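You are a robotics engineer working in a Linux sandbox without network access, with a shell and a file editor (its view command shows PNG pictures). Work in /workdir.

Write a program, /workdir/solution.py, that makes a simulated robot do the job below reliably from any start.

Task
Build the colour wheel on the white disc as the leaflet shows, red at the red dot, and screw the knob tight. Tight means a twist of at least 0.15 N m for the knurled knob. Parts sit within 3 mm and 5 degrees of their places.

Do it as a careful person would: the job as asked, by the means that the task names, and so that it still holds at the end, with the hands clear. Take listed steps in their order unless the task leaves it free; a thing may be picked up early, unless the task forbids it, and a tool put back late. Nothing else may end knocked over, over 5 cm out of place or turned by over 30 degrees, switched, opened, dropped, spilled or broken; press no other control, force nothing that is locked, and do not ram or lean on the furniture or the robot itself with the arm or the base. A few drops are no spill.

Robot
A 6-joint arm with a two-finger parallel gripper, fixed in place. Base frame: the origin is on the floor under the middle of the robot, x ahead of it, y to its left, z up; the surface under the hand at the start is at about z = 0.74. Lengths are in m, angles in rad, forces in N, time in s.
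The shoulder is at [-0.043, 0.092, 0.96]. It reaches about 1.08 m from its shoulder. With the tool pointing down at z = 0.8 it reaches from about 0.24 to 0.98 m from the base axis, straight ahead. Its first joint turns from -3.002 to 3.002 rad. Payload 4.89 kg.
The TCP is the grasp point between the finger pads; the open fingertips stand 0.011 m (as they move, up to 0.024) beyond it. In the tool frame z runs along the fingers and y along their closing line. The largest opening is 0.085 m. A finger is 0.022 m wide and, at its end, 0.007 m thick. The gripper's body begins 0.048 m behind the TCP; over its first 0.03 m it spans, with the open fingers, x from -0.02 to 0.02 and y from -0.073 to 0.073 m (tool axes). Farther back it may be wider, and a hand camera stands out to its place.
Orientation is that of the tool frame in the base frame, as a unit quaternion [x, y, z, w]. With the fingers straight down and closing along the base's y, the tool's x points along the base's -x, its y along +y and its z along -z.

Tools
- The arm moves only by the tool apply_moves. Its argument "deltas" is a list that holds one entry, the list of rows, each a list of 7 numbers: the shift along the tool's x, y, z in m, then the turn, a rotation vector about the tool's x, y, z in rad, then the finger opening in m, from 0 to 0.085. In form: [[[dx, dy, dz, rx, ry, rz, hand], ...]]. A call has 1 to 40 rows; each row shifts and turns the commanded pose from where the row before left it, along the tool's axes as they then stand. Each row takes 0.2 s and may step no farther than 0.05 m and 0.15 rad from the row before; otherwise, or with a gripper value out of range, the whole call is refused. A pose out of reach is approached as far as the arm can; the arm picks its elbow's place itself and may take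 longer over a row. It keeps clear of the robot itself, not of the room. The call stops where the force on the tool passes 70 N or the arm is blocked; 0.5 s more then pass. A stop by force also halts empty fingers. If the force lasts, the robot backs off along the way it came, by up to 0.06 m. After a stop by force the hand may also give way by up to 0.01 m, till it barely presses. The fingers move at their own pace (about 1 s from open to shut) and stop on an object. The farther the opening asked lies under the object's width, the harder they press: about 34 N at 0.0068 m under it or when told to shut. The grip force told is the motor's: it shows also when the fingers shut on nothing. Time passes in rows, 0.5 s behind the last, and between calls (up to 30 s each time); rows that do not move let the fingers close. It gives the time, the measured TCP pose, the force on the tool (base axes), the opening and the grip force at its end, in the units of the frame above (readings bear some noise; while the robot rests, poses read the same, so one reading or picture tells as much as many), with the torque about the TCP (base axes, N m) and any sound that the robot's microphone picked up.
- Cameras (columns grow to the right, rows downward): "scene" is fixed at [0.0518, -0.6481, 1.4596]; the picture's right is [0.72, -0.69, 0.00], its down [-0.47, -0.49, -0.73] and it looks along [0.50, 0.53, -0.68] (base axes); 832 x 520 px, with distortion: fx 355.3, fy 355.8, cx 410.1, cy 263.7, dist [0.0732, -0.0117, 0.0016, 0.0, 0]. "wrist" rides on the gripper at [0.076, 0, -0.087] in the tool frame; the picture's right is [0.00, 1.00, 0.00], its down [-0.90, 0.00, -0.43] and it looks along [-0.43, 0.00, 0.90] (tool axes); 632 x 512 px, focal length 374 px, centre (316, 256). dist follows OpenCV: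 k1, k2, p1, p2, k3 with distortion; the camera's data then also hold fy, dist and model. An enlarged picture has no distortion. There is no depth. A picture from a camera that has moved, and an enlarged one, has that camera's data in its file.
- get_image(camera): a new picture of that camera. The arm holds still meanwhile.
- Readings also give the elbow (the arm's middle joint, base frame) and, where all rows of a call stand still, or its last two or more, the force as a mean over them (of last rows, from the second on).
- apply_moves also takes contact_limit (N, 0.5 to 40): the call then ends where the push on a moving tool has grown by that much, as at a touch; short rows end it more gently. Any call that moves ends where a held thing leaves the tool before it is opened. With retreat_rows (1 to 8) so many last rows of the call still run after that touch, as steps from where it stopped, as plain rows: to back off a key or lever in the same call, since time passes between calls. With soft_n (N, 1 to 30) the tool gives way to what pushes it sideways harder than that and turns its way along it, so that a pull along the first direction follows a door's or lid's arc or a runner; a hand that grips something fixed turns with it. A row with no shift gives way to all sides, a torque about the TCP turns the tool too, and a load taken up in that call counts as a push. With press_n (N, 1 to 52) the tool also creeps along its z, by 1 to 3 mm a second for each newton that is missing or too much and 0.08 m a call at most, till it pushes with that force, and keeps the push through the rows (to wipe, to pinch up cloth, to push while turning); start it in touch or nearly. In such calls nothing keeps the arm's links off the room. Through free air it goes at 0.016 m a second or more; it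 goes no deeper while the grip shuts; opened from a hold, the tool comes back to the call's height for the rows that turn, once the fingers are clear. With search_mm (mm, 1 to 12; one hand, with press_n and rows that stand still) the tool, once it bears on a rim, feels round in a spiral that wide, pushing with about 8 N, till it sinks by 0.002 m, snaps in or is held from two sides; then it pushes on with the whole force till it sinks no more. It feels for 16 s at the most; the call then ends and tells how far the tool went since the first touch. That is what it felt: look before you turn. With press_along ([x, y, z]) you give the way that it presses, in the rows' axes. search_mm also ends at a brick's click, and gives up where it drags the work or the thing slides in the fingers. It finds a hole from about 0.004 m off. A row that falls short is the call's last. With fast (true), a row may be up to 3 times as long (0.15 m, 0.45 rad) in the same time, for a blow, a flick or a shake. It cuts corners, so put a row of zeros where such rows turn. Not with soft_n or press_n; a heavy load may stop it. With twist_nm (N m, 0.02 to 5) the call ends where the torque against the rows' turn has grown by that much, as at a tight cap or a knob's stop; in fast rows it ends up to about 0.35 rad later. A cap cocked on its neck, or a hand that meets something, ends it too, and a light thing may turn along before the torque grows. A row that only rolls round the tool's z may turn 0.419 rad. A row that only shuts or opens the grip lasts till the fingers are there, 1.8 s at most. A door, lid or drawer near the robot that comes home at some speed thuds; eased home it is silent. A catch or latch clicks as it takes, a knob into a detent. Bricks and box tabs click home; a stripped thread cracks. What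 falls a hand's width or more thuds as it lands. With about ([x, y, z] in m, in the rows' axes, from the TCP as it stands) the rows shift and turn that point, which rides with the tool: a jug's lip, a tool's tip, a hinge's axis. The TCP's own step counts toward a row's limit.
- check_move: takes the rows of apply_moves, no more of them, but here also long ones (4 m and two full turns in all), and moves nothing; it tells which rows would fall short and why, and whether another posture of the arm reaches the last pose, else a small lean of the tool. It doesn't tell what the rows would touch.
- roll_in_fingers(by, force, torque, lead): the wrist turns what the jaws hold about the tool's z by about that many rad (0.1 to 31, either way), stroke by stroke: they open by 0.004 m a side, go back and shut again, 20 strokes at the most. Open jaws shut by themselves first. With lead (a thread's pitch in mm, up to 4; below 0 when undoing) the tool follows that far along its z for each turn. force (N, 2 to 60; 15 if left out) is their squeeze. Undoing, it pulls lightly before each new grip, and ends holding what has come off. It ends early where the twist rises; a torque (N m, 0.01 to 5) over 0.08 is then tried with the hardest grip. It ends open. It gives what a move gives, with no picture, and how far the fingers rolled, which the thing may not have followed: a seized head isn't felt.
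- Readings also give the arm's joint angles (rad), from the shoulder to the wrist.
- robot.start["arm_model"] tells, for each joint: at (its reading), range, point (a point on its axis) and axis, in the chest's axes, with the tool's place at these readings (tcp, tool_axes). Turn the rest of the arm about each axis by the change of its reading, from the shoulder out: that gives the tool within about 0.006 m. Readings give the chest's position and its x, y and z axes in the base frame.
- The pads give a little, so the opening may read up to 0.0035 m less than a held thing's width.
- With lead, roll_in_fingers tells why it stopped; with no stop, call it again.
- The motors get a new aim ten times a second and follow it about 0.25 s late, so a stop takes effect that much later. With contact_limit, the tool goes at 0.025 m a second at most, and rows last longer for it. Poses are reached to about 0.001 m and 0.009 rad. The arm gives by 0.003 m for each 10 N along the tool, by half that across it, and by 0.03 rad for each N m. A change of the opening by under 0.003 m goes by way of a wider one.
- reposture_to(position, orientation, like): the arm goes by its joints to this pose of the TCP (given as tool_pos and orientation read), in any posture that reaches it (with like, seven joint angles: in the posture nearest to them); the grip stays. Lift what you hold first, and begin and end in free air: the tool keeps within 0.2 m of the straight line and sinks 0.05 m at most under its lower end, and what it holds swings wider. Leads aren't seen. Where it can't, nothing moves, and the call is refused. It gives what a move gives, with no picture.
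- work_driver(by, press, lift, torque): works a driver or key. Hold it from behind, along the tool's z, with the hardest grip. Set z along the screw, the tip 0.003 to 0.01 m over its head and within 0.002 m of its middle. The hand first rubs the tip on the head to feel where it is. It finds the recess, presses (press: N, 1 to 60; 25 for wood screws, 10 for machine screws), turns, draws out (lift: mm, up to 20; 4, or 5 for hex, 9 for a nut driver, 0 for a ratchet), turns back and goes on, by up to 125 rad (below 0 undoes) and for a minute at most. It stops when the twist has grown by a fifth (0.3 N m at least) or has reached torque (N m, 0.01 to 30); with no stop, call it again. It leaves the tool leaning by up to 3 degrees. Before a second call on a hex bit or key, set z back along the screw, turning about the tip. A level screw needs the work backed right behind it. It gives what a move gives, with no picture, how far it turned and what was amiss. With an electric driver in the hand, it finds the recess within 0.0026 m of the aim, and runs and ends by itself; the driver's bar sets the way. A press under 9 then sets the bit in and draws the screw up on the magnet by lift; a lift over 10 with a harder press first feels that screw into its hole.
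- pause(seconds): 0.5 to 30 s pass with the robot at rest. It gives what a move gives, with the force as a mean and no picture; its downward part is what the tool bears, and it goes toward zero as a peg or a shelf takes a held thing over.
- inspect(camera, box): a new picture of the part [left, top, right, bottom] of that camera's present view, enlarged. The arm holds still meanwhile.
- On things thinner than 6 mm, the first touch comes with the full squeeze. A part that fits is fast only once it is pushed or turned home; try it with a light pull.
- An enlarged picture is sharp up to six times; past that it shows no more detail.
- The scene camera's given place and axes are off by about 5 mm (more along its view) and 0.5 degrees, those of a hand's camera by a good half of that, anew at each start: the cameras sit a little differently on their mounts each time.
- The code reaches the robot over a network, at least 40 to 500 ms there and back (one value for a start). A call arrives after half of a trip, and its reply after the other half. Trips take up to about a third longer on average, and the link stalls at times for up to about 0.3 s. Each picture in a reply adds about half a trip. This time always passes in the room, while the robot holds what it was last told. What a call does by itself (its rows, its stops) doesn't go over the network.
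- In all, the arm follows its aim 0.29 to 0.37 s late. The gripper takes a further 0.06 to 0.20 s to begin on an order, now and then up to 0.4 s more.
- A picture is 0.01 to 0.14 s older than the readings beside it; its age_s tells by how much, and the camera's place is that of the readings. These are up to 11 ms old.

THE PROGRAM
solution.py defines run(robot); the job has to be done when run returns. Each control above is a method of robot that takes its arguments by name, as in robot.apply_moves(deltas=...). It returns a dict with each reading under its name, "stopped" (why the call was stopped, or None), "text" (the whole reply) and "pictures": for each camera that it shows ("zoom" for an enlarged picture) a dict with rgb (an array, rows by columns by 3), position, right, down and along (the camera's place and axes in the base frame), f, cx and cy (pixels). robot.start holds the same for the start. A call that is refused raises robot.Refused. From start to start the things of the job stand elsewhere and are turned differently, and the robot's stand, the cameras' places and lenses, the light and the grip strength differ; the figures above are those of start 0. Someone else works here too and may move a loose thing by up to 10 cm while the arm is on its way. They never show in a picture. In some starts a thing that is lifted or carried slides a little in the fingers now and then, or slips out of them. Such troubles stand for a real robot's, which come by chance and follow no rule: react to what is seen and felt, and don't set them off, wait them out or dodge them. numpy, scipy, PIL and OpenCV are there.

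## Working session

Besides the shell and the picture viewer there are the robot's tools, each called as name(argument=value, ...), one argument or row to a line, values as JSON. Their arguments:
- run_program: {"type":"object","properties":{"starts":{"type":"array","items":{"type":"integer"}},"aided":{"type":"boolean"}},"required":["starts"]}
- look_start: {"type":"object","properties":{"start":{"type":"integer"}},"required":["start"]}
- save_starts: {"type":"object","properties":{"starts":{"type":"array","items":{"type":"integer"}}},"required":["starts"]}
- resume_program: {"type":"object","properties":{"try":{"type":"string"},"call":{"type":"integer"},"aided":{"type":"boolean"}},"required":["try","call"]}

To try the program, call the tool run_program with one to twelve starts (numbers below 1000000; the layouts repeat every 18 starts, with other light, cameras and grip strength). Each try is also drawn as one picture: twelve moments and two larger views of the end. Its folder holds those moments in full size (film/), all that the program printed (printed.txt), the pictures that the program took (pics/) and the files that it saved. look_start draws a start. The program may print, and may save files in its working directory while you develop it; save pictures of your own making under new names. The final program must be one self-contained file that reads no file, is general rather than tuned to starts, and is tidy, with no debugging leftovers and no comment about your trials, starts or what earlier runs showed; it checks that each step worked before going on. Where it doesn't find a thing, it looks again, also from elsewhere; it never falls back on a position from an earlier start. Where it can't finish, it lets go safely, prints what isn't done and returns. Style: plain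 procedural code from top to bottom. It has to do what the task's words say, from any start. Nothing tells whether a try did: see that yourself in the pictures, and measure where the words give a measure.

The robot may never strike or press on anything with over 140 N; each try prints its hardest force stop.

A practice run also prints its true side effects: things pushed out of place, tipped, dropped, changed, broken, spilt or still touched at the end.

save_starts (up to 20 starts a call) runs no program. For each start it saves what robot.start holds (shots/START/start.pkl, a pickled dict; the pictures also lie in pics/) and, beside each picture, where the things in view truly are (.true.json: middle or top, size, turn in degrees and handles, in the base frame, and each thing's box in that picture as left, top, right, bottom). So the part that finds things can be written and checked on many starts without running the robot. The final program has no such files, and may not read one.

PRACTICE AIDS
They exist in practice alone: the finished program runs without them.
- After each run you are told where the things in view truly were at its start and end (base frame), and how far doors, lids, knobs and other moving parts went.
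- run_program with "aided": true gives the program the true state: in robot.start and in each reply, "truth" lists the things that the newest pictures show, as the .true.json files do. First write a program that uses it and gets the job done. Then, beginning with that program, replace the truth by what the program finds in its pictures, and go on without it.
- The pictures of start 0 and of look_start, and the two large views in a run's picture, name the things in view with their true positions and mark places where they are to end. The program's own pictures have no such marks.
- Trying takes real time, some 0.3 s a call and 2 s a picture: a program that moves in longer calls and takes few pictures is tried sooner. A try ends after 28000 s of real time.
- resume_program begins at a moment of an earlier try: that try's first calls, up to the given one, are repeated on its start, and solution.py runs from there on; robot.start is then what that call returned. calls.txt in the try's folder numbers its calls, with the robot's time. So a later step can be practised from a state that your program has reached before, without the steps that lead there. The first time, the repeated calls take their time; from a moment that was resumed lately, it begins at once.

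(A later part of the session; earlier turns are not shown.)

run_program(
  starts=[1017,1018,1019,1020,1021,1022,1023,1024,1025],
)

```text
start 1017: the program ran to its end; ended at 808 s after 283 calls; force stops 0; side effects: none; picture: runs/037_start1017/film.png
truly, at the start (base frame, m): wheel disc middle [0.301, 0.788, 0.773], turned -3.0 degrees; red colour block middle [0.619, 0.684, 0.748], turned 38.0 degrees; orange colour block middle [0.066, 0.78, 0.748], turned 44.0 degrees; yellow colour block middle [0.673, 0.813, 0.748], turned 5.0 degrees; green colour block middle [0.207, 0.565, 0.748], turned -59.0 degrees; teal colour block middle [0.483, 0.546, 0.748], turned 63.0 degrees; blue colour block middle [0.049, 0.907, 0.748], turned 97.0 degrees; purple colour block middle [0.12, 0.663, 0.748], turned -13.0 degrees; pink colour block middle [0.549, 0.826, 0.748], turned 167.0 degrees; three-armed pointer middle [0.335, 0.545, 0.747], turned -142.0 degrees; knurled knob middle [0.504, 0.725, 0.748], turned 9.0 degrees
truly, at the end (base frame, m): wheel disc middle [0.301, 0.787, 0.773], turned -3.0 degrees; red colour block middle [0.297, 0.721, 0.77], turned 177.0 degrees; orange colour block middle [0.251, 0.743, 0.77], turned 132.0 degrees; yellow colour block middle [0.235, 0.791, 0.77], turned 87.0 degrees; green colour block middle [0.257, 0.836, 0.77], turned 42.0 degrees; teal colour block middle [0.304, 0.853, 0.77], turned -3.0 degrees; blue colour block middle [0.35, 0.831, 0.77], turned -49.0 degrees; purple colour block middle [0.367, 0.783, 0.77], turned -93.0 degrees; pink colour block middle [0.345, 0.738, 0.77], turned -138.0 degrees; three-armed pointer middle [0.289, 0.794, 0.786], turned -123.0 degrees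; knurled knob middle [0.301, 0.787, 0.801], turned -8.0 degrees; leaflet middle [0.348, 1.03, 0.873], turned 1.0 degrees
the wheel is built and the knob is tight

start 1018: the program ran to its end; ended at 814 s after 302 calls; force stops 0; side effects: none; picture: runs/037_start1018/film.png
truly, at the start (base frame, m): wheel disc middle [0.781, 0.478, 0.773], turned -45.0 degrees; red colour block middle [0.847, 0.143, 0.748], turned 25.0 degrees; orange colour block middle [0.555, 0.222, 0.748], turned 150.0 degrees; yellow colour block middle [1.011, 0.26, 0.748], turned -133.0 degrees; green colour block middle [0.523, 0.399, 0.748], turned -24.0 degrees; teal colour block middle [0.721, 0.142, 0.748], turned 138.0 degrees; blue colour block middle [0.619, 0.699, 0.748], turned -61.0 degrees; purple colour block middle [0.504, 0.529, 0.748], turned -166.0 degrees; pink colour block middle [0.972, 0.395, 0.748], turned -1.0 degrees; three-armed pointer middle [0.655, 0.334, 0.747], turned -156.0 degrees; knurled knob middle [0.827, 0.254, 0.748], turned 149.0 degrees
truly, at the end (base frame, m): wheel disc middle [0.78, 0.478, 0.773], turned -44.0 degrees; red colour block middle [0.734, 0.431, 0.77], turned 136.0 degrees; orange colour block middle [0.714, 0.477, 0.77], turned 91.0 degrees; yellow colour block middle [0.733, 0.524, 0.77], turned 46.0 degrees; green colour block middle [0.779, 0.544, 0.77], turned 1.0 degrees; teal colour block middle [0.826, 0.525, 0.77], turned -44.0 degrees; blue colour block middle [0.846, 0.479, 0.77], turned -89.0 degrees; purple colour block middle [0.827, 0.432, 0.77], turned -134.0 degrees; pink colour block middle [0.781, 0.412, 0.77], turned -179.0 degrees; three-armed pointer middle [0.777, 0.49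, 0.786], turned -164.0 degrees; knurled knob middle [0.78, 0.478, 0.801], turned 152.0 degrees; leaflet middle [0.96, 0.636, 0.873], turned -45.0 degrees
the wheel is built and the knob is tight

start 1019: the program ran to its end; ended at 702 s after 265 calls; force stops 0; side effects: none; picture: runs/037_start1019/film.png
truly, at the start (base frame, m): wheel disc middle [0.691, -0.182, 0.773], turned -91.0 degrees; red colour block middle [0.597, -0.363, 0.748], turned -97.0 degrees; orange colour block middle [0.767, -0.001, 0.748], turned -127.0 degrees; yellow colour block middle [0.592, -0.515, 0.748], turned -32.0 degrees; green colour block middle [0.488, 0.029, 0.748], turned -123.0 degrees; teal colour block middle [0.416, -0.166, 0.748], turned 83.0 degrees; blue colour block middle [0.727, 0.125, 0.748], turned -29.0 degrees; purple colour block middle [0.606, -0.001, 0.748], turned -73.0 degrees; pink colour block middle [0.69, -0.413, 0.748], turned -78.0 degrees; three-armed pointer middle [0.505, -0.205, 0.747], turned 91.0 degrees; knurled knob middle [0.468, -0.358, 0.748], turned -176.0 degrees; brass spacer middle [0.52, -0.595, 0.746], turned -95.0 degrees; pressure block middle [0.585, -0.595, 0.747], turned -86.0 degrees
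truly, at the end (base frame, m): wheel disc middle [0.69, -0.182, 0.773], turned -91.0 degrees; red colour block middle [0.624, -0.181, 0.77], turned 89.0 degrees; orange colour block middle [0.644, -0.135, 0.77], turned 45.0 degrees; yellow colour block middle [0.691, -0.116, 0.77], turned -1.0 degrees; green colour block middle [0.737, -0.136, 0.77], turned -45.0 degrees; teal colour block middle [0.757, -0.182, 0.77], turned -91.0 degrees; blue colour block middle [0.737, -0.229, 0.77], turned -136.0 degrees; purple colour block middle [0.69, -0.248, 0.77], turned 179.0 degrees; pink colour block middle [0.644, -0.228, 0.77], turned 134.0 degrees; three-armed pointer middle [0.697, -0.193, 0.786], turned 29.0 degrees; knurled knob middle [0.69, -0.182, 0.801], turned -168.0 degrees; leaflet middle [0.929, -0.18, 0.873], turned -90.0 degrees
the wheel is built and the knob is tight

start 1020: the program ran to its end; ended at 829 s after 333 calls; force stops 0; side effects: none; picture: runs/037_start1020/film.png
truly, at the start (base frame, m): wheel disc middle [0.347, 0.719, 0.773], turned 4.0 degrees; red colour block middle [0.522, 0.543, 0.748], turned 72.0 degrees; orange colour block middle [0.151, 0.667, 0.748], turned -15.0 degrees; yellow colour block middle [0.638, 0.852, 0.748], turned 40.0 degrees; green colour block middle [0.127, 0.475, 0.748], turned 32.0 degrees; teal colour block middle [0.388, 0.465, 0.748], turned 81.0 degrees; blue colour block middle [0.062, 0.878, 0.748], turned -80.0 degrees; purple colour block middle [0.017, 0.616, 0.748], turned 92.0 degrees; pink colour block middle [0.568, 0.756, 0.748], turned 171.0 degrees; three-armed pointer middle [0.266, 0.495, 0.747], turned -80.0 degrees; knurled knob middle [0.589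, 0.554, 0.748], turned -5.0 degrees
truly, at the end (base frame, m): wheel disc middle [0.33, 0.666, 0.773], turned 2.0 degrees; red colour block middle [0.332, 0.601, 0.77], turned -178.0 degrees; orange colour block middle [0.285, 0.618, 0.77], turned 137.0 degrees; yellow colour block middle [0.264, 0.664, 0.77], turned 92.0 degrees; green colour block middle [0.282, 0.711, 0.77], turned 47.0 degrees; teal colour block middle [0.327, 0.732, 0.77], turned 2.0 degrees; blue colour block middle [0.375, 0.715, 0.77], turned -43.0 degrees; purple colour block middle [0.396, 0.669, 0.77], turned -88.0 degrees; pink colour block middle [0.378, 0.622, 0.77], turned -133.0 degrees; three-armed pointer middle [0.318, 0.672, 0.786], turned -118.0 degrees; knurled knob middle [0.33, 0.666, 0.801], turned 6.0 degrees; leaflet middle [0.345, 0.965, 0.873], turned -1.0 degrees
the pink part slipped out of the fingers
the pink part slipped out of the fingers
the wheel is built and the knob is tight

start 1021: the program ran to its end; ended at 736 s after 258 calls; force stops 0; side effects: none; picture: runs/037_start1021/film.png
truly, at the start (base frame, m): wheel disc middle [0.66, -0.13, 0.773], turned -90.0 degrees; red colour block middle [0.506, -0.418, 0.748], turned -27.0 degrees; orange colour block middle [0.674, 0.051, 0.748], turned -82.0 degrees; yellow colour block middle [0.79, -0.443, 0.748], turned -180.0 degrees; green colour block middle [0.553, 0.072, 0.748], turned 59.0 degrees; teal colour block middle [0.389, -0.281, 0.748], turned -132.0 degrees; blue colour block middle [0.767, 0.064, 0.748], turned -146.0 degrees; purple colour block middle [0.449, 0.031, 0.748], turned 173.0 degrees; pink colour block middle [0.567, -0.31, 0.748], turned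 68.0 degrees; three-armed pointer middle [0.382, -0.146, 0.747], turned -41.0 degrees; knurled knob middle [0.66, -0.383, 0.748], turned -42.0 degrees
truly, at the end (base frame, m): wheel disc middle [0.659, -0.129, 0.773], turned -90.0 degrees; red colour block middle [0.593, -0.129, 0.77], turned 89.0 degrees; orange colour block middle [0.613, -0.082, 0.77], turned 45.0 degrees; yellow colour block middle [0.66, -0.063, 0.77], turned -1.0 degrees; green colour block middle [0.706, -0.083, 0.77], turned -46.0 degrees; teal colour block middle [0.725, -0.13, 0.77], turned -91.0 degrees; blue colour block middle [0.705, -0.176, 0.77], turned -135.0 degrees; purple colour block middle [0.659, -0.195, 0.77], turned 180.0 degrees; pink colour block middle [0.612, -0.175, 0.77], turned 135.0 degrees; three-armed pointer middle [0.646, -0.129, 0.786], turned -90.0 degrees; knurled knob middle [0.659, -0.129, 0.801], turned -56.0 degrees; leaflet middle [0.929, -0.13, 0.873], turned -90.0 degrees
the wheel is built and the knob is tight

start 1022: the program ran to its end; ended at 727 s after 250 calls; force stops 0; side effects: none; picture: runs/037_start1022/film.png
truly, at the start (base frame, m): wheel disc middle [0.657, -0.196, 0.773], turned -88.0 degrees; red colour block middle [0.585, -0.371, 0.748], turned -87.0 degrees; orange colour block middle [0.692, 0.025, 0.748], turned 95.0 degrees; yellow colour block middle [0.767, -0.378, 0.748], turned -97.0 degrees; green colour block middle [0.446, 0.033, 0.748], turned -101.0 degrees; teal colour block middle [0.456, -0.344, 0.748], turned -32.0 degrees; blue colour block middle [0.552, -0.006, 0.748], turned 68.0 degrees; purple colour block middle [0.418, -0.129, 0.748], turned 123.0 degrees; pink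 colour block middle [0.679, -0.405, 0.748], turned 71.0 degrees; three-armed pointer middle [0.455, -0.24, 0.747], turned 11.0 degrees; knurled knob middle [0.597, -0.465, 0.748], turned 62.0 degrees
truly, at the end (base frame, m): wheel disc middle [0.656, -0.196, 0.773], turned -89.0 degrees; red colour block middle [0.59, -0.197, 0.77], turned 92.0 degrees; orange colour block middle [0.608, -0.15, 0.77], turned 46.0 degrees; yellow colour block middle [0.655, -0.13, 0.77], turned 1.0 degrees; green colour block middle [0.702, -0.148, 0.77], turned -44.0 degrees; teal colour block middle [0.722, -0.194, 0.77], turned -88.0 degrees; blue colour block middle [0.704, -0.241, 0.77], turned -134.0 degrees; purple colour block middle [0.658, -0.261, 0.77], turned -178.0 degrees; pink colour block middle [0.611, -0.243, 0.77], turned 136.0 degrees; three-armed pointer middle [0.663, -0.206, 0.786], turned 32.0 degrees; knurled knob middle [0.656, -0.196, 0.801], turned 71.0 degrees; leaflet middle [0.929, -0.18, 0.873], turned -90.0 degrees; thumb nut middle [0.655, -0.595, 0.748], turned -90.0 degrees
the wheel is built and the knob is tight

start 1023: the program ran to its end; ended at 826 s after 316 calls; force stops 0; side effects: none; picture: runs/037_start1023/film.png
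truly, at the start (base frame, m): wheel disc middle [0.678, 0.441, 0.773], turned -45.0 degrees; red colour block middle [0.804, 0.281, 0.748], turned 19.0 degrees; orange colour block middle [0.559, 0.58, 0.748], turned 59.0 degrees; yellow colour block middle [1.038, 0.358, 0.748], turned 50.0 degrees; green colour block middle [0.406, 0.374, 0.748], turned 3.0 degrees; teal colour block middle [0.865, 0.19, 0.748], turned -10.0 degrees; blue colour block middle [0.505, 0.697, 0.748], turned 119.0 degrees; purple colour block middle [0.444, 0.513, 0.748], turned -36.0 degrees; pink colour block middle [0.892, 0.353, 0.748], turned 89.0 degrees; three-armed pointer middle [0.509, 0.283, 0.747], turned 172.0 degrees; knurled knob middle [0.603, 0.225, 0.748], turned -173.0 degrees
truly, at the end (base frame, m): wheel disc middle [0.678, 0.442, 0.773], turned -45.0 degrees; red colour block middle [0.63, 0.396, 0.77], turned 134.0 degrees; orange colour block middle [0.611, 0.443, 0.77], turned 89.0 degrees; yellow colour block middle [0.631, 0.489, 0.77], turned 45.0 degrees; green colour block middle [0.678, 0.508, 0.77], turned 0.0 degrees; teal colour block middle [0.724, 0.488, 0.77], turned -45.0 degrees; blue colour block middle [0.743, 0.441, 0.77], turned -90.0 degrees; purple colour block middle [0.724, 0.395, 0.77], turned -135.0 degrees; pink colour block middle [0.677, 0.376, 0.77], turned 180.0 degrees; three-armed pointer middle [0.674, 0.455, 0.786], turned -166.0 degrees; knurled knob middle [0.678, 0.442, 0.801], turned -168.0 degrees; leaflet middle [0.883, 0.615, 0.873], turned -47.0 degrees
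the teal part slipped out of the fingers
the teal part slipped out of the fingers
the blue part slipped out of the fingers
the wheel is built and the knob is tight

start 1024: the program ran to its end; ended at 776 s after 290 calls; force stops 0; side effects: none; picture: runs/037_start1024/film.png
truly, at the start (base frame, m): wheel disc middle [0.743, 0.299, 0.773], turned -39.0 degrees; red colour block middle [0.891, 0.117, 0.748], turned -47.0 degrees; orange colour block middle [0.572, 0.145, 0.748], turned 37.0 degrees; yellow colour block middle [1.007, 0.151, 0.748], turned -48.0 degrees; green colour block middle [0.386, 0.335, 0.748], turned -128.0 degrees; teal colour block middle [0.687, -0.047, 0.748], turned 87.0 degrees; blue colour block middle [0.587, 0.625, 0.748], turned 165.0 degrees; purple colour block middle [0.46, 0.431, 0.748], turned 132.0 degrees; pink colour block middle [0.84, 0.008, 0.748], turned 70.0 degrees; three-armed pointer middle [0.531, 0.238, 0.747], turned 130.0 degrees; knurled knob middle [0.656, 0.109, 0.748], turned -5.0 degrees
truly, at the end (base frame, m): wheel disc middle [0.743, 0.3, 0.773], turned -38.0 degrees; red colour block middle [0.702, 0.248, 0.77], turned 142.0 degrees; orange colour block middle [0.677, 0.292, 0.77], turned 96.0 degrees; yellow colour block middle [0.691, 0.341, 0.77], turned 52.0 degrees; green colour block middle [0.735, 0.365, 0.77], turned 7.0 degrees; teal colour block middle [0.784, 0.351, 0.77], turned -38.0 degrees; blue colour block middle [0.808, 0.307, 0.77], turned -83.0 degrees; purple colour block middle [0.795, 0.259, 0.77], turned -128.0 degrees; pink colour block middle [0.75, 0.234, 0.77], turned -173.0 degrees; three-armed pointer middle [0.756, 0.298, 0.786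], turned 81.0 degrees; knurled knob middle [0.743, 0.3, 0.801], turned -16.0 degrees; leaflet middle [0.89, 0.494, 0.873], turned -45.0 degrees; thumb nut middle [0.99, 0.007, 0.748], turned -45.0 degrees; pressure block middle [0.94, -0.042, 0.747], turned -41.0 degrees
the wheel is built and the knob is tight

start 1025: the program ran to its end; ended at 829 s after 305 calls; force stops 0; side effects: none; picture: runs/037_start1025/film.png
truly, at the start (base frame, m): wheel disc middle [0.678, 0.368, 0.773], turned -40.0 degrees; red colour block middle [0.569, 0.076, 0.748], turned 73.0 degrees; orange colour block middle [0.552, 0.509, 0.748], turned -41.0 degrees; yellow colour block middle [0.874, 0.281, 0.748], turned -49.0 degrees; green colour block middle [0.355, 0.377, 0.748], turned -91.0 degrees; teal colour block middle [0.811, 0.016, 0.748], turned 65.0 degrees; blue colour block middle [0.5, 0.611, 0.748], turned -46.0 degrees; purple colour block middle [0.449, 0.446, 0.748], turned -31.0 degrees; pink colour block middle [0.804, 0.217, 0.748], turned 118.0 degrees; three-armed pointer middle [0.487, 0.247, 0.747], turned -56.0 degrees; knurled knob middle [0.686, 0.143, 0.748], turned 72.0 degrees
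truly, at the end (base frame, m): wheel disc middle [0.677, 0.368, 0.773], turned -40.0 degrees; red colour block middle [0.635, 0.317, 0.77], turned 141.0 degrees; orange colour block middle [0.612, 0.361, 0.77], turned 95.0 degrees; yellow colour block middle [0.626, 0.41, 0.77], turned 51.0 degrees; green colour block middle [0.671, 0.433, 0.77], turned 6.0 degrees; teal colour block middle [0.719, 0.419, 0.77], turned -39.0 degrees; blue colour block middle [0.743, 0.374, 0.77], turned -84.0 degrees; purple colour block middle [0.728, 0.326, 0.77], turned -129.0 degrees; pink colour block middle [0.683, 0.302, 0.77], turned -174.0 degrees; three-armed pointer middle [0.67, 0.357, 0.786], turned -39.0 degrees; knurled knob middle [0.677, 0.368, 0.801], turned 70.0 degrees; leaflet middle [0.855, 0.529, 0.873], turned -45.0 degrees
the red part slipped out of the fingers
the purple part slipped out of the fingers
the pointer part slipped out of the fingers
the wheel is built and the knob is tight
```

View /workdir/runs/037_start1020/film.png

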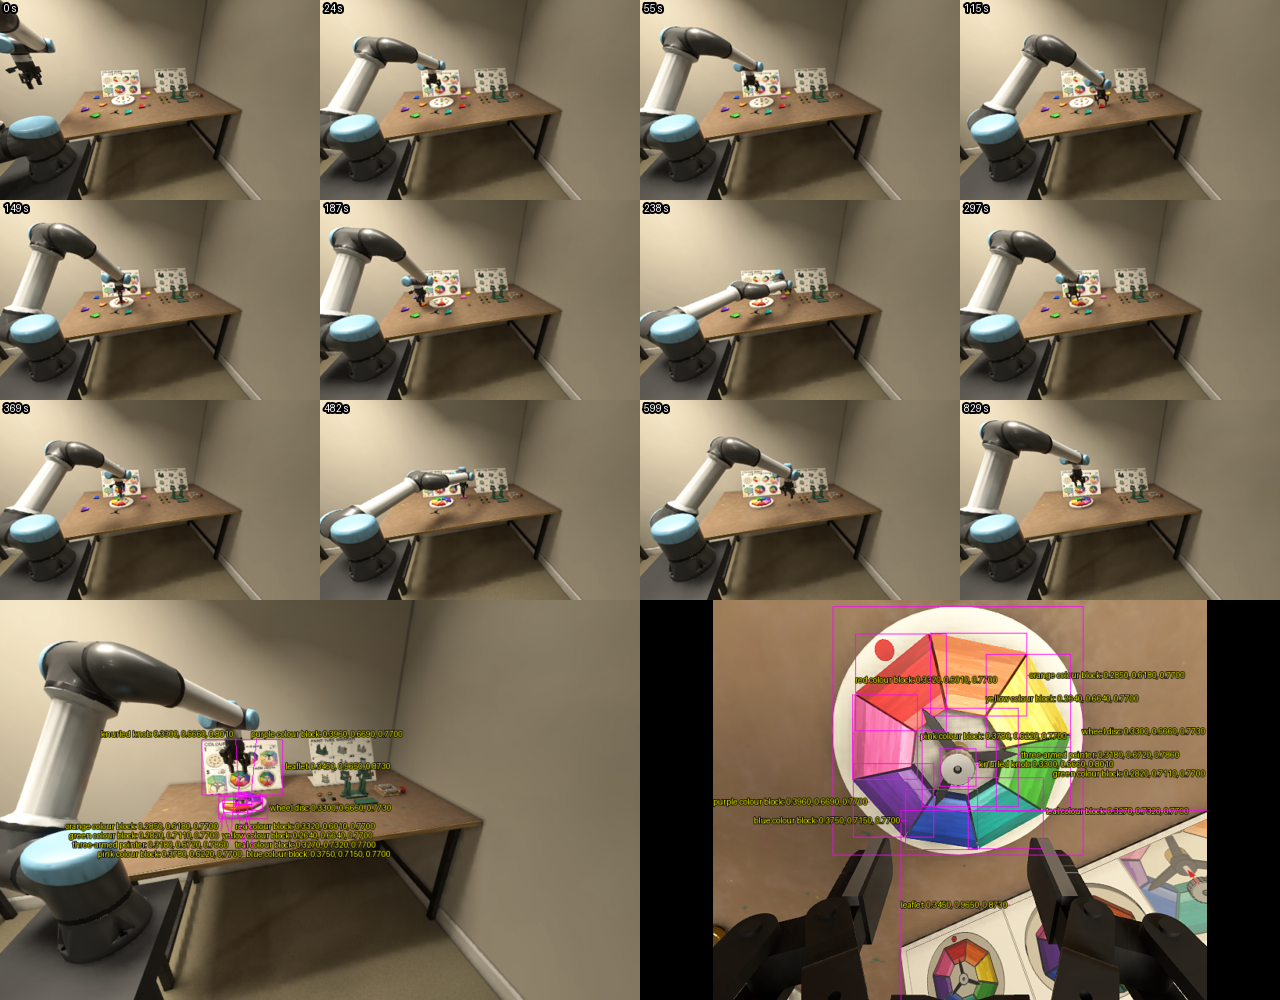

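```bash
cd /workdir && ls runs/037_start1020 runs/037_start1020/film; ls runs/037_start1020/pics | head -20; head -30 runs/037_start1020/calls.txt; cat dev/t20.py; cat dev/end.py
```

```text
runs/037_start1020:
calls.txt
film
film.png
pics
printed.txt
solution.py

runs/037_start1020/film:
00_0s.png
01_24s.png
02_55s.png
03_115s.png
04_149s.png
05_187s.png
06_238s.png
07_297s.png
08_369s.png
09_482s.png
10_599s.png
11_829s.png
000_scene.json
000_scene.png
000_wrist.json
000_wrist.png
001_scene.json
001_scene.png
003_wrist.json
003_wrist.png
011_wrist.json
011_wrist.png
014_wrist.json
014_wrist.png
016_wrist.json
016_wrist.png
019_wrist.json
019_wrist.png
022_wrist.json
022_wrist.png
029_wrist.json
029_wrist.png
1 0.1 s get_image
2 4.2 s apply_moves
3 4.3 s get_image
4 8.3 s apply_moves
5 15.9 s apply_moves
6 17.2 s apply_moves
7 18.2 s apply_moves
8 19.7 s apply_moves
9 19.7 s get_image
10 23.6 s apply_moves
11 23.7 s get_image
12 25.6 s apply_moves
13 25.6 s get_image
14 29.6 s apply_moves
15 29.6 s get_image
16 35.8 s apply_moves
17 35.9 s get_image
18 40.0 s apply_moves
19 47.4 s apply_moves
20 48.7 s apply_moves
21 49.9 s apply_moves
22 51.3 s apply_moves
23 51.4 s get_image
24 55.3 s apply_moves
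25 55.4 s get_image
26 57.2 s apply_moves
27 57.3 s get_image
28 61.2 s apply_moves
29 61.3 s get_image
30 66.9 s apply_moves
import pickle,glob,sys,re,numpy as np
from types import SimpleNamespace
w=lambda a,p=360:(a+p/2)%p-p/2
for r in sys.argv[1:]:
  for d in sorted(glob.glob('/workdir/runs/%s_start*'%r)):
    V=pickle.load(open(d+'/views.pkl','rb')); H=[v for v in V if v['holding']=='knob']
    if not H or not H[-1]['truth']: continue
    y=lambda v:[{t['name']:t['yaw'] for t in v['truth']}.get(n) for n in('knurled knob','wheel disc')]
    a=y(H[-1]); L=open(d+'/log.txt').read()
    T=re.findall(r'TIGHT (\S+) (?:reached|not) (\S+) (\S+)',L); e=y(V[-1])
    if r=='035': T=re.findall(r'TIGHT (\S+) .*\(\[(\S+), (\S+),',L)[2:]
    f=lambda k,dd:int(w((a[0]-a[1])-(float(k)-float(dd))))
    print(d.split('/')[-1],[(t,f(k,dd)) for t,k,dd in T] if T else f(*e),re.findall(r'rolled: ([\d.]+)',L)[2:3] if r!='035' else '')
# end state from the last truth of aided runs
import pickle,glob,sys,numpy as np
from types import SimpleNamespace
N="red orange yellow green teal blue purple pink".split()
w=lambda a,p=360:(a+p/2)%p-p/2
for d in sorted(glob.glob('/workdir/runs/%03d_start*'%int(sys.argv[1]))):
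    V=pickle.load(open(d+'/views.pkl','rb')); T={}
    for v in V:
        for t in v['truth'] or []: T[t['name']]=t
    D=T['wheel disc']; e=[];a=[];z=[]
    for k,n in enumerate(N):
        t=T[n+' colour block']; an=np.radians(D['yaw']-90-45*k)
        e.append(1000*np.hypot(t['centre'][0]-D['centre'][0]-.066*np.cos(an),t['centre'][1]-D['centre'][1]-.066*np.sin(an))); a.append(abs(w(t['yaw']-D['yaw']-180+45*k))); z.append(t['centre'][2])
    P=T['three-armed pointer']; K=T['knurled knob']
    print(d.split('/')[-1],'blocks %.1fmm %.0fdeg z %.3f-%.3f'%(max(e),max(a),min(z),max(z)),'pointer %.0fdeg z %.3f'%(w(P['yaw']-D['yaw'],120),P['centre'][2]),'knob z %.3f'%K['centre'][2],open(d+'/log.txt').read().split('\n')[-3][:60])
```

```bash
cd /workdir && sed -n 36,70p runs/037_start1020/calls.txt | tr '\n' ';'; ls runs/037_start1020/pics/*wrist.png | sed -n 12,22p; python3 - <<'E'
import glob
from PIL import Image, ImageDraw
F=sorted(glob.glob('/workdir/runs/037_start1020/pics/*wrist.png'))[12:20]
W=Image.new('RGB',(4*316,2*256))
for i,f in enumerate(F):
    im=Image.open(f).convert('RGB').resize((316,256)); ImageDraw.Draw(im).text((3,3),f.split('/')[-1],fill='yellow'); W.paste(im,(i%4*316,i//4*256))
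W.save('/workdir/dev/m_1020.png')
E
```

```text
36 73.7 s apply_moves;37 73.7 s get_image;38 76.0 s apply_moves;39 76.1 s get_image;40 77.6 s apply_moves;41 77.7 s get_image;42 107.5 s apply_moves;43 108.9 s apply_moves;44 109.0 s get_image;45 111.1 s apply_moves;46 113.0 s apply_moves;47 115.0 s apply_moves;48 116.9 s apply_moves;49 118.7 s apply_moves;50 121.2 s apply_moves;51 122.6 s apply_moves;52 124.0 s apply_moves;53 132.7 s apply_moves;54 133.8 s apply_moves;55 133.8 s get_image;56 135.7 s apply_moves;57 137.0 s apply_moves;58 139.4 s apply_moves;59 141.3 s apply_moves;60 142.7 s apply_moves;61 145.8 s apply_moves;62 146.8 s apply_moves;63 147.9 s apply_moves;64 148.9 s apply_moves;65 149.0 s get_image;66 150.7 s apply_moves;67 151.9 s apply_moves;68 154.4 s apply_moves;69 156.8 s apply_moves;70 159.1 s apply_moves;runs/037_start1020/pics/040_wrist.png
runs/037_start1020/pics/042_wrist.png
runs/037_start1020/pics/044_wrist.png
runs/037_start1020/pics/047_wrist.png
runs/037_start1020/pics/049_wrist.png
runs/037_start1020/pics/051_wrist.png
runs/037_start1020/pics/055_wrist.png
runs/037_start1020/pics/069_wrist.png
runs/037_start1020/pics/081_wrist.png
runs/037_start1020/pics/094_wrist.png
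runs/037_start1020/pics/098_wrist.png
```

View /workdir/dev/m_1020.png

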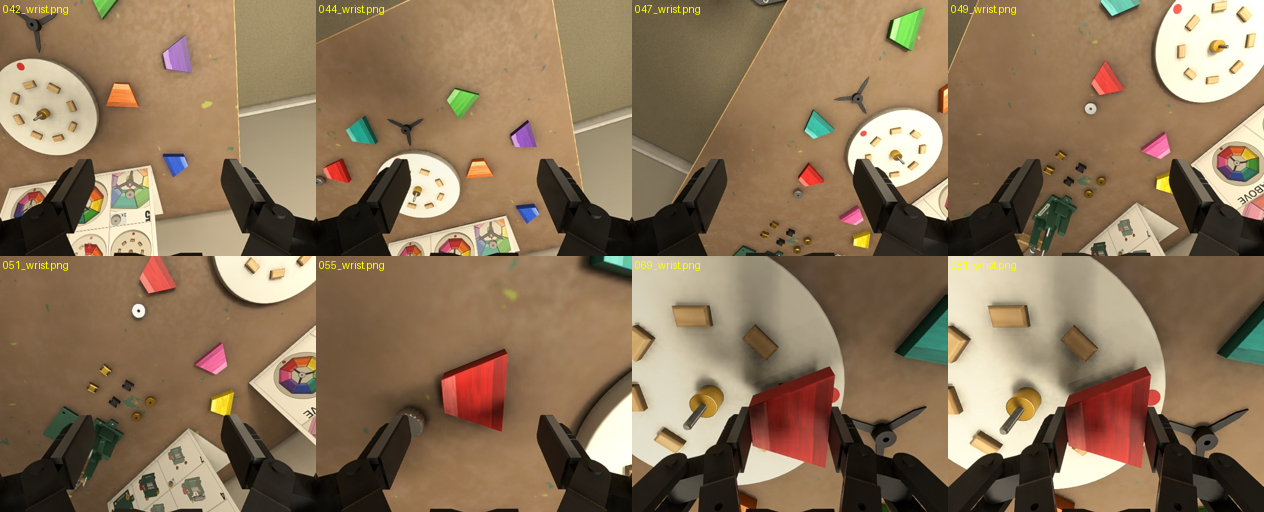

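run_program(
  starts=[1026,1027,1028,1029,1030,1031,1032,1033,1034],
)

```text
start 1026: the program ran to its end; ended at 697 s after 262 calls; force stops 0; side effects: none; picture: runs/038_start1026/film.png
truly, at the start (base frame, m): wheel disc middle [0.7, 0.375, 0.773], turned -45.0 degrees; red colour block middle [0.504, 0.168, 0.748], turned 89.0 degrees; orange colour block middle [0.457, 0.469, 0.748], turned -99.0 degrees; yellow colour block middle [0.896, 0.26, 0.748], turned -172.0 degrees; green colour block middle [0.375, 0.538, 0.748], turned 73.0 degrees; teal colour block middle [0.738, 0.151, 0.748], turned 7.0 degrees; blue colour block middle [0.568, 0.614, 0.748], turned -138.0 degrees; purple colour block middle [0.61, 0.515, 0.748], turned -124.0 degrees; pink colour block middle [0.843, 0.087, 0.748], turned -59.0 degrees; three-armed pointer middle [0.455, 0.277, 0.747], turned 49.0 degrees; knurled knob middle [0.618, 0.239, 0.748], turned 113.0 degrees
truly, at the end (base frame, m): wheel disc middle [0.699, 0.375, 0.773], turned -45.0 degrees; red colour block middle [0.653, 0.328, 0.77], turned 135.0 degrees; orange colour block middle [0.634, 0.375, 0.77], turned 90.0 degrees; yellow colour block middle [0.653, 0.422, 0.77], turned 45.0 degrees; green colour block middle [0.699, 0.441, 0.77], turned 0.0 degrees; teal colour block middle [0.746, 0.422, 0.77], turned -45.0 degrees; blue colour block middle [0.765, 0.375, 0.77], turned -90.0 degrees; purple colour block middle [0.746, 0.328, 0.77], turned -135.0 degrees; pink colour block middle [0.699, 0.309, 0.77], turned -180.0 degrees; three-armed pointer middle [0.69, 0.366, 0.786], turned -45.0 degrees; knurled knob middle [0.699, 0.375, 0.801], turned 74.0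 degrees; leaflet middle [0.923, 0.488, 0.873], turned -46.0 degrees
the wheel is built and the knob is tight

start 1027: the program ran to its end; ended at 844 s after 287 calls; force stops 0; side effects: none; picture: runs/038_start1027/film.png
truly, at the start (base frame, m): wheel disc middle [0.33, 0.66, 0.773], turned 0.0 degrees; red colour block middle [0.513, 0.625, 0.748], turned -105.0 degrees; orange colour block middle [0.155, 0.727, 0.748], turned 165.0 degrees; yellow colour block middle [0.588, 0.824, 0.748], turned 90.0 degrees; green colour block middle [0.058, 0.446, 0.748], turned -154.0 degrees; teal colour block middle [0.552, 0.498, 0.748], turned 87.0 degrees; blue colour block middle [0.011, 0.714, 0.748], turned -82.0 degrees; purple colour block middle [0.126, 0.574, 0.748], turned -88.0 degrees; pink colour block middle [0.654, 0.711, 0.748], turned -134.0 degrees; three-armed pointer middle [0.274, 0.451, 0.747], turned 67.0 degrees; knurled knob middle [0.44, 0.462, 0.748], turned 177.0 degrees
truly, at the end (base frame, m): wheel disc middle [0.329, 0.66, 0.773], turned 0.0 degrees; red colour block middle [0.329, 0.594, 0.77], turned 180.0 degrees; orange colour block middle [0.282, 0.613, 0.77], turned 135.0 degrees; yellow colour block middle [0.263, 0.66, 0.77], turned 90.0 degrees; green colour block middle [0.283, 0.707, 0.77], turned 45.0 degrees; teal colour block middle [0.329, 0.726, 0.77], turned 0.0 degrees; blue colour block middle [0.376, 0.706, 0.77], turned -46.0 degrees; purple colour block middle [0.395, 0.659, 0.77], turned -90.0 degrees; pink colour block middle [0.375, 0.613, 0.77], turned -135.0 degrees; three-armed pointer middle [0.33, 0.647, 0.786], turned 0.0 degrees; knurled knob middle [0.329, 0.66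, 0.801], turned 179.0 degrees; leaflet middle [0.314, 0.908, 0.873], turned 6.0 degrees
the wheel is built and the knob is tight

start 1028: the program ran to its end; ended at 798 s after 279 calls; force stops 0; side effects: none; picture: runs/038_start1028/film.png
truly, at the start (base frame, m): wheel disc middle [0.646, 0.396, 0.773], turned -41.0 degrees; red colour block middle [0.738, 0.221, 0.748], turned -62.0 degrees; orange colour block middle [0.506, 0.52, 0.748], turned -49.0 degrees; yellow colour block middle [0.853, 0.246, 0.748], turned 80.0 degrees; green colour block middle [0.393, 0.587, 0.748], turned -110.0 degrees; teal colour block middle [0.544, 0.173, 0.748], turned 145.0 degrees; blue colour block middle [0.535, 0.621, 0.748], turned 17.0 degrees; purple colour block middle [0.435, 0.453, 0.748], turned -28.0 degrees; pink colour block middle [0.82, 0.099, 0.748], turned -71.0 degrees; three-armed pointer middle [0.347, 0.294, 0.747], turned 156.0 degrees; knurled knob middle [0.45, 0.232, 0.748], turned 94.0 degrees
truly, at the end (base frame, m): wheel disc middle [0.645, 0.397, 0.773], turned -40.0 degrees; red colour block middle [0.602, 0.346, 0.77], turned 139.0 degrees; orange colour block middle [0.579, 0.391, 0.77], turned 94.0 degrees; yellow colour block middle [0.594, 0.439, 0.77], turned 49.0 degrees; green colour block middle [0.639, 0.462, 0.77], turned 5.0 degrees; teal colour block middle [0.687, 0.447, 0.77], turned -40.0 degrees; blue colour block middle [0.71, 0.402, 0.77], turned -86.0 degrees; purple colour block middle [0.695, 0.354, 0.77], turned -130.0 degrees; pink colour block middle [0.65, 0.331, 0.77], turned -176.0 degrees; three-armed pointer middle [0.658, 0.394, 0.786], turned 80.0 degrees; knurled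 knob middle [0.645, 0.397, 0.801], turned 96.0 degrees; leaflet middle [0.819, 0.565, 0.873], turned -45.0 degrees
the wheel is built and the knob is tight

start 1029: the program ran to its end; ended at 758 s after 302 calls; force stops 0; side effects: none; picture: runs/038_start1029/film.png
truly, at the start (base frame, m): wheel disc middle [0.779, 0.479, 0.773], turned 134.0 degrees; red colour block middle [0.708, 0.15, 0.748], turned -29.0 degrees; orange colour block middle [0.528, 0.581, 0.748], turned -44.0 degrees; yellow colour block middle [0.82, 0.214, 0.748], turned -111.0 degrees; green colour block middle [0.413, 0.503, 0.748], turned -167.0 degrees; teal colour block middle [0.979, 0.248, 0.748], turned 153.0 degrees; blue colour block middle [0.612, 0.655, 0.748], turned -86.0 degrees; purple colour block middle [0.562, 0.401, 0.748], turned -45.0 degrees; pink colour block middle [0.942, 0.336, 0.748], turned 47.0 degrees; three-armed pointer middle [0.581, 0.263, 0.747], turned -77.0 degrees; knurled knob middle [0.724, 0.272, 0.748], turned 162.0 degrees
truly, at the end (base frame, m): wheel disc middle [0.777, 0.479, 0.773], turned 135.0 degrees; red colour block middle [0.824, 0.525, 0.77], turned -45.0 degrees; orange colour block middle [0.843, 0.478, 0.77], turned -90.0 degrees; yellow colour block middle [0.824, 0.432, 0.77], turned -135.0 degrees; green colour block middle [0.777, 0.413, 0.77], turned 179.0 degrees; teal colour block middle [0.73, 0.433, 0.77], turned 134.0 degrees; blue colour block middle [0.712, 0.479, 0.77], turned 90.0 degrees; purple colour block middle [0.731, 0.526, 0.77], turned 45.0 degrees; pink colour block middle [0.778, 0.545, 0.77], turned -1.0 degrees; three-armed pointer middle [0.781, 0.466, 0.786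], turned 15.0 degrees; knurled knob middle [0.777, 0.479, 0.801], turned 165.0 degrees; leaflet middle [0.961, 0.635, 0.873], turned -45.0 degrees
the yellow part slipped out of the fingers
the wheel is built and the knob is tight

start 1030: the program ran to its end; ended at 799 s after 266 calls; force stops 0; side effects: none; picture: runs/038_start1030/film.png
truly, at the start (base frame, m): wheel disc middle [0.665, 0.339, 0.773], turned -45.0 degrees; red colour block middle [0.792, 0.137, 0.748], turned 132.0 degrees; orange colour block middle [0.612, 0.539, 0.748], turned -34.0 degrees; yellow colour block middle [0.977, 0.212, 0.748], turned -60.0 degrees; green colour block middle [0.348, 0.21, 0.748], turned -39.0 degrees; teal colour block middle [0.611, 0.05, 0.748], turned -138.0 degrees; blue colour block middle [0.51, 0.632, 0.748], turned -115.0 degrees; purple colour block middle [0.46, 0.222, 0.748], turned -59.0 degrees; pink colour block middle [0.845, 0.224, 0.748], turned -138.0 degrees; three-armed pointer middle [0.453, 0.404, 0.747], turned 11.0 degrees; knurled knob middle [0.729, 0.091, 0.748], turned 148.0 degrees
truly, at the end (base frame, m): wheel disc middle [0.664, 0.339, 0.773], turned -45.0 degrees; red colour block middle [0.617, 0.293, 0.77], turned 135.0 degrees; orange colour block middle [0.598, 0.339, 0.77], turned 90.0 degrees; yellow colour block middle [0.617, 0.386, 0.77], turned 45.0 degrees; green colour block middle [0.664, 0.405, 0.77], turned 0.0 degrees; teal colour block middle [0.71, 0.386, 0.77], turned -45.0 degrees; blue colour block middle [0.73, 0.339, 0.77], turned -90.0 degrees; purple colour block middle [0.71, 0.293, 0.77], turned -135.0 degrees; pink colour block middle [0.663, 0.274, 0.77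], turned 180.0 degrees; three-armed pointer middle [0.654, 0.33, 0.786], turned -45.0 degrees; knurled knob middle [0.664, 0.339, 0.801], turned 145.0 degrees; leaflet middle [0.845, 0.525, 0.873], turned -44.0 degrees
the wheel is built and the knob is tight

start 1031: the program ran to its end; ended at 821 s after 293 calls; force stops 0; side effects: none; picture: runs/038_start1031/film.png
truly, at the start (base frame, m): wheel disc middle [0.746, 0.342, 0.773], turned -50.0 degrees; red colour block middle [0.817, 0.14, 0.748], turned -41.0 degrees; orange colour block middle [0.659, 0.514, 0.748], turned -50.0 degrees; yellow colour block middle [1.025, 0.218, 0.748], turned -54.0 degrees; green colour block middle [0.401, 0.216, 0.748], turned -67.0 degrees; teal colour block middle [0.668, 0.107, 0.748], turned 65.0 degrees; blue colour block middle [0.561, 0.62, 0.748], turned 84.0 degrees; purple colour block middle [0.494, 0.497, 0.748], turned 71.0 degrees; pink colour block middle [0.919, 0.11, 0.748], turned -123.0 degrees; three-armed pointer middle [0.538, 0.223, 0.747], turned 44.0 degrees; knurled knob middle [0.652, 0.199, 0.748], turned 180.0 degrees
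truly, at the end (base frame, m): wheel disc middle [0.745, 0.342, 0.773], turned -50.0 degrees; red colour block middle [0.695, 0.3, 0.77], turned 130.0 degrees; orange colour block middle [0.68, 0.348, 0.77], turned 85.0 degrees; yellow colour block middle [0.703, 0.393, 0.77], turned 40.0 degrees; green colour block middle [0.751, 0.408, 0.77], turned -4.0 degrees; teal colour block middle [0.796, 0.385, 0.77], turned -49.0 degrees; blue colour block middle [0.811, 0.337, 0.77], turned -94.0 degrees; purple colour block middle [0.787, 0.292, 0.77], turned -140.0 degrees; pink colour block middle [0.739, 0.276, 0.77], turned 175.0 degrees; three-armed pointer middle [0.735, 0.334, 0.786], turned -49.0 degrees; knurled knob middle [0.745, 0.342, 0.801], turned 179.0 degrees; leaflet middle [0.925, 0.529, 0.873], turned -45.0 degrees
the fingers did not get hold of the pointer part
the wheel is built and the knob is tight

start 1032: the program ran to its end; ended at 790 s after 304 calls; force stops 0; side effects: none; picture: runs/038_start1032/film.png
truly, at the start (base frame, m): wheel disc middle [0.793, 0.378, 0.773], turned 47.0 degrees; red colour block middle [0.877, 0.18, 0.748], turned 130.0 degrees; orange colour block middle [0.645, 0.551, 0.748], turned 154.0 degrees; yellow colour block middle [1.068, 0.278, 0.748], turned -123.0 degrees; green colour block middle [0.501, 0.546, 0.748], turned 38.0 degrees; teal colour block middle [0.665, 0.182, 0.748], turned 37.0 degrees; blue colour block middle [0.615, 0.675, 0.748], turned -72.0 degrees; purple colour block middle [0.585, 0.416, 0.748], turned 134.0 degrees; pink colour block middle [0.955, 0.252, 0.748], turned -60.0 degrees; three-armed pointer middle [0.574, 0.257, 0.747], turned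 167.0 degrees; knurled knob middle [0.817, 0.13, 0.748], turned -114.0 degrees
truly, at the end (base frame, m): wheel disc middle [0.793, 0.377, 0.773], turned 47.0 degrees; red colour block middle [0.841, 0.332, 0.77], turned -133.0 degrees; orange colour block middle [0.795, 0.311, 0.77], turned -178.0 degrees; yellow colour block middle [0.748, 0.329, 0.77], turned 137.0 degrees; green colour block middle [0.727, 0.375, 0.77], turned 92.0 degrees; teal colour block middle [0.744, 0.422, 0.77], turned 47.0 degrees; blue colour block middle [0.79, 0.443, 0.77], turned 2.0 degrees; purple colour block middle [0.838, 0.425, 0.77], turned -43.0 degrees; pink colour block middle [0.859, 0.38, 0.77], turned -88.0 degrees; three-armed pointer middle [0.781, 0.374, 0.786], turned -73.0 degrees; knurled knob middle [0.793, 0.377, 0.801], turned -119.0 degrees; leaflet middle [0.961, 0.565, 0.873], turned -45.0 degrees; thumb nut middle [1.061, 0.078, 0.748], turned -45.0 degrees
the wheel is built and the knob is tight

start 1033: the program ran to its end; ended at 767 s after 285 calls; force stops 0; side effects: none; picture: runs/038_start1033/film.png
truly, at the start (base frame, m): wheel disc middle [0.735, 0.339, 0.773], turned -45.0 degrees; red colour block middle [0.812, 0.168, 0.748], turned 113.0 degrees; orange colour block middle [0.603, 0.478, 0.748], turned -29.0 degrees; yellow colour block middle [0.942, 0.283, 0.748], turned -42.0 degrees; green colour block middle [0.436, 0.485, 0.748], turned 73.0 degrees; teal colour block middle [0.736, 0.062, 0.748], turned 121.0 degrees; blue colour block middle [0.686, 0.558, 0.748], turned -44.0 degrees; purple colour block middle [0.482, 0.283, 0.748], turned 52.0 degrees; pink colour block middle [0.913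, 0.21, 0.748], turned -45.0 degrees; three-armed pointer middle [0.572, 0.191, 0.747], turned 24.0 degrees; knurled knob middle [0.864, 0.093, 0.748], turned -37.0 degrees
truly, at the end (base frame, m): wheel disc middle [0.735, 0.339, 0.773], turned -45.0 degrees; red colour block middle [0.688, 0.292, 0.77], turned 135.0 degrees; orange colour block middle [0.669, 0.339, 0.77], turned 90.0 degrees; yellow colour block middle [0.688, 0.386, 0.77], turned 45.0 degrees; green colour block middle [0.735, 0.405, 0.77], turned 0.0 degrees; teal colour block middle [0.782, 0.385, 0.77], turned -45.0 degrees; blue colour block middle [0.801, 0.339, 0.77], turned -90.0 degrees; purple colour block middle [0.781, 0.292, 0.77], turned -135.0 degrees; pink colour block middle [0.735, 0.273, 0.77], turned -180.0 degrees; three-armed pointer middle [0.725, 0.33, 0.786], turned -45.0 degrees; knurled knob middle [0.735, 0.339, 0.801], turned -48.0 degrees; leaflet middle [0.905, 0.551, 0.873], turned -45.0 degrees
the wheel is built and the knob is tight

start 1034: the program ran to its end; ended at 696 s after 246 calls; force stops 0; side effects: none; picture: runs/038_start1034/film.png
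truly, at the start (base frame, m): wheel disc middle [0.685, -0.223, 0.773], turned -83.0 degrees; red colour block middle [0.503, -0.48, 0.748], turned -108.0 degrees; orange colour block middle [0.697, -0.005, 0.748], turned 103.0 degrees; yellow colour block middle [0.774, -0.469, 0.748], turned -85.0 degrees; green colour block middle [0.508, 0.045, 0.748], turned -123.0 degrees; teal colour block middle [0.415, -0.284, 0.748], turned -40.0 degrees; blue colour block middle [0.81, 0.048, 0.748], turned -108.0 degrees; purple colour block middle [0.608, -0.023, 0.748], turned -79.0 degrees; pink colour block middle [0.64, -0.448, 0.748], turned -175.0 degrees; three-armed pointer middle [0.388, -0.126, 0.747], turned 116.0 degrees; knurled knob middle [0.508, -0.161, 0.748], turned 37.0 degrees
truly, at the end (base frame, m): wheel disc middle [0.684, -0.223, 0.773], turned -83.0 degrees; red colour block middle [0.619, -0.231, 0.77], turned 97.0 degrees; orange colour block middle [0.632, -0.182, 0.77], turned 52.0 degrees; yellow colour block middle [0.676, -0.157, 0.77], turned 7.0 degrees; green colour block middle [0.725, -0.171, 0.77], turned -37.0 degrees; teal colour block middle [0.75, -0.214, 0.77], turned -82.0 degrees; blue colour block middle [0.736, -0.263, 0.77], turned -128.0 degrees; purple colour block middle [0.692, -0.288, 0.77], turned -173.0 degrees; pink colour block middle [0.644, -0.275, 0.77], turned 142.0 degrees; three-armed pointer middle [0.689, -0.21, 0.786], turned 157.0 degrees; knurled knob middle [0.684, -0.223, 0.801], turned 14.0 degrees; leaflet middle [0.929, -0.23, 0.873], turned -90.0 degrees
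the wheel is built and the knob is tight
```

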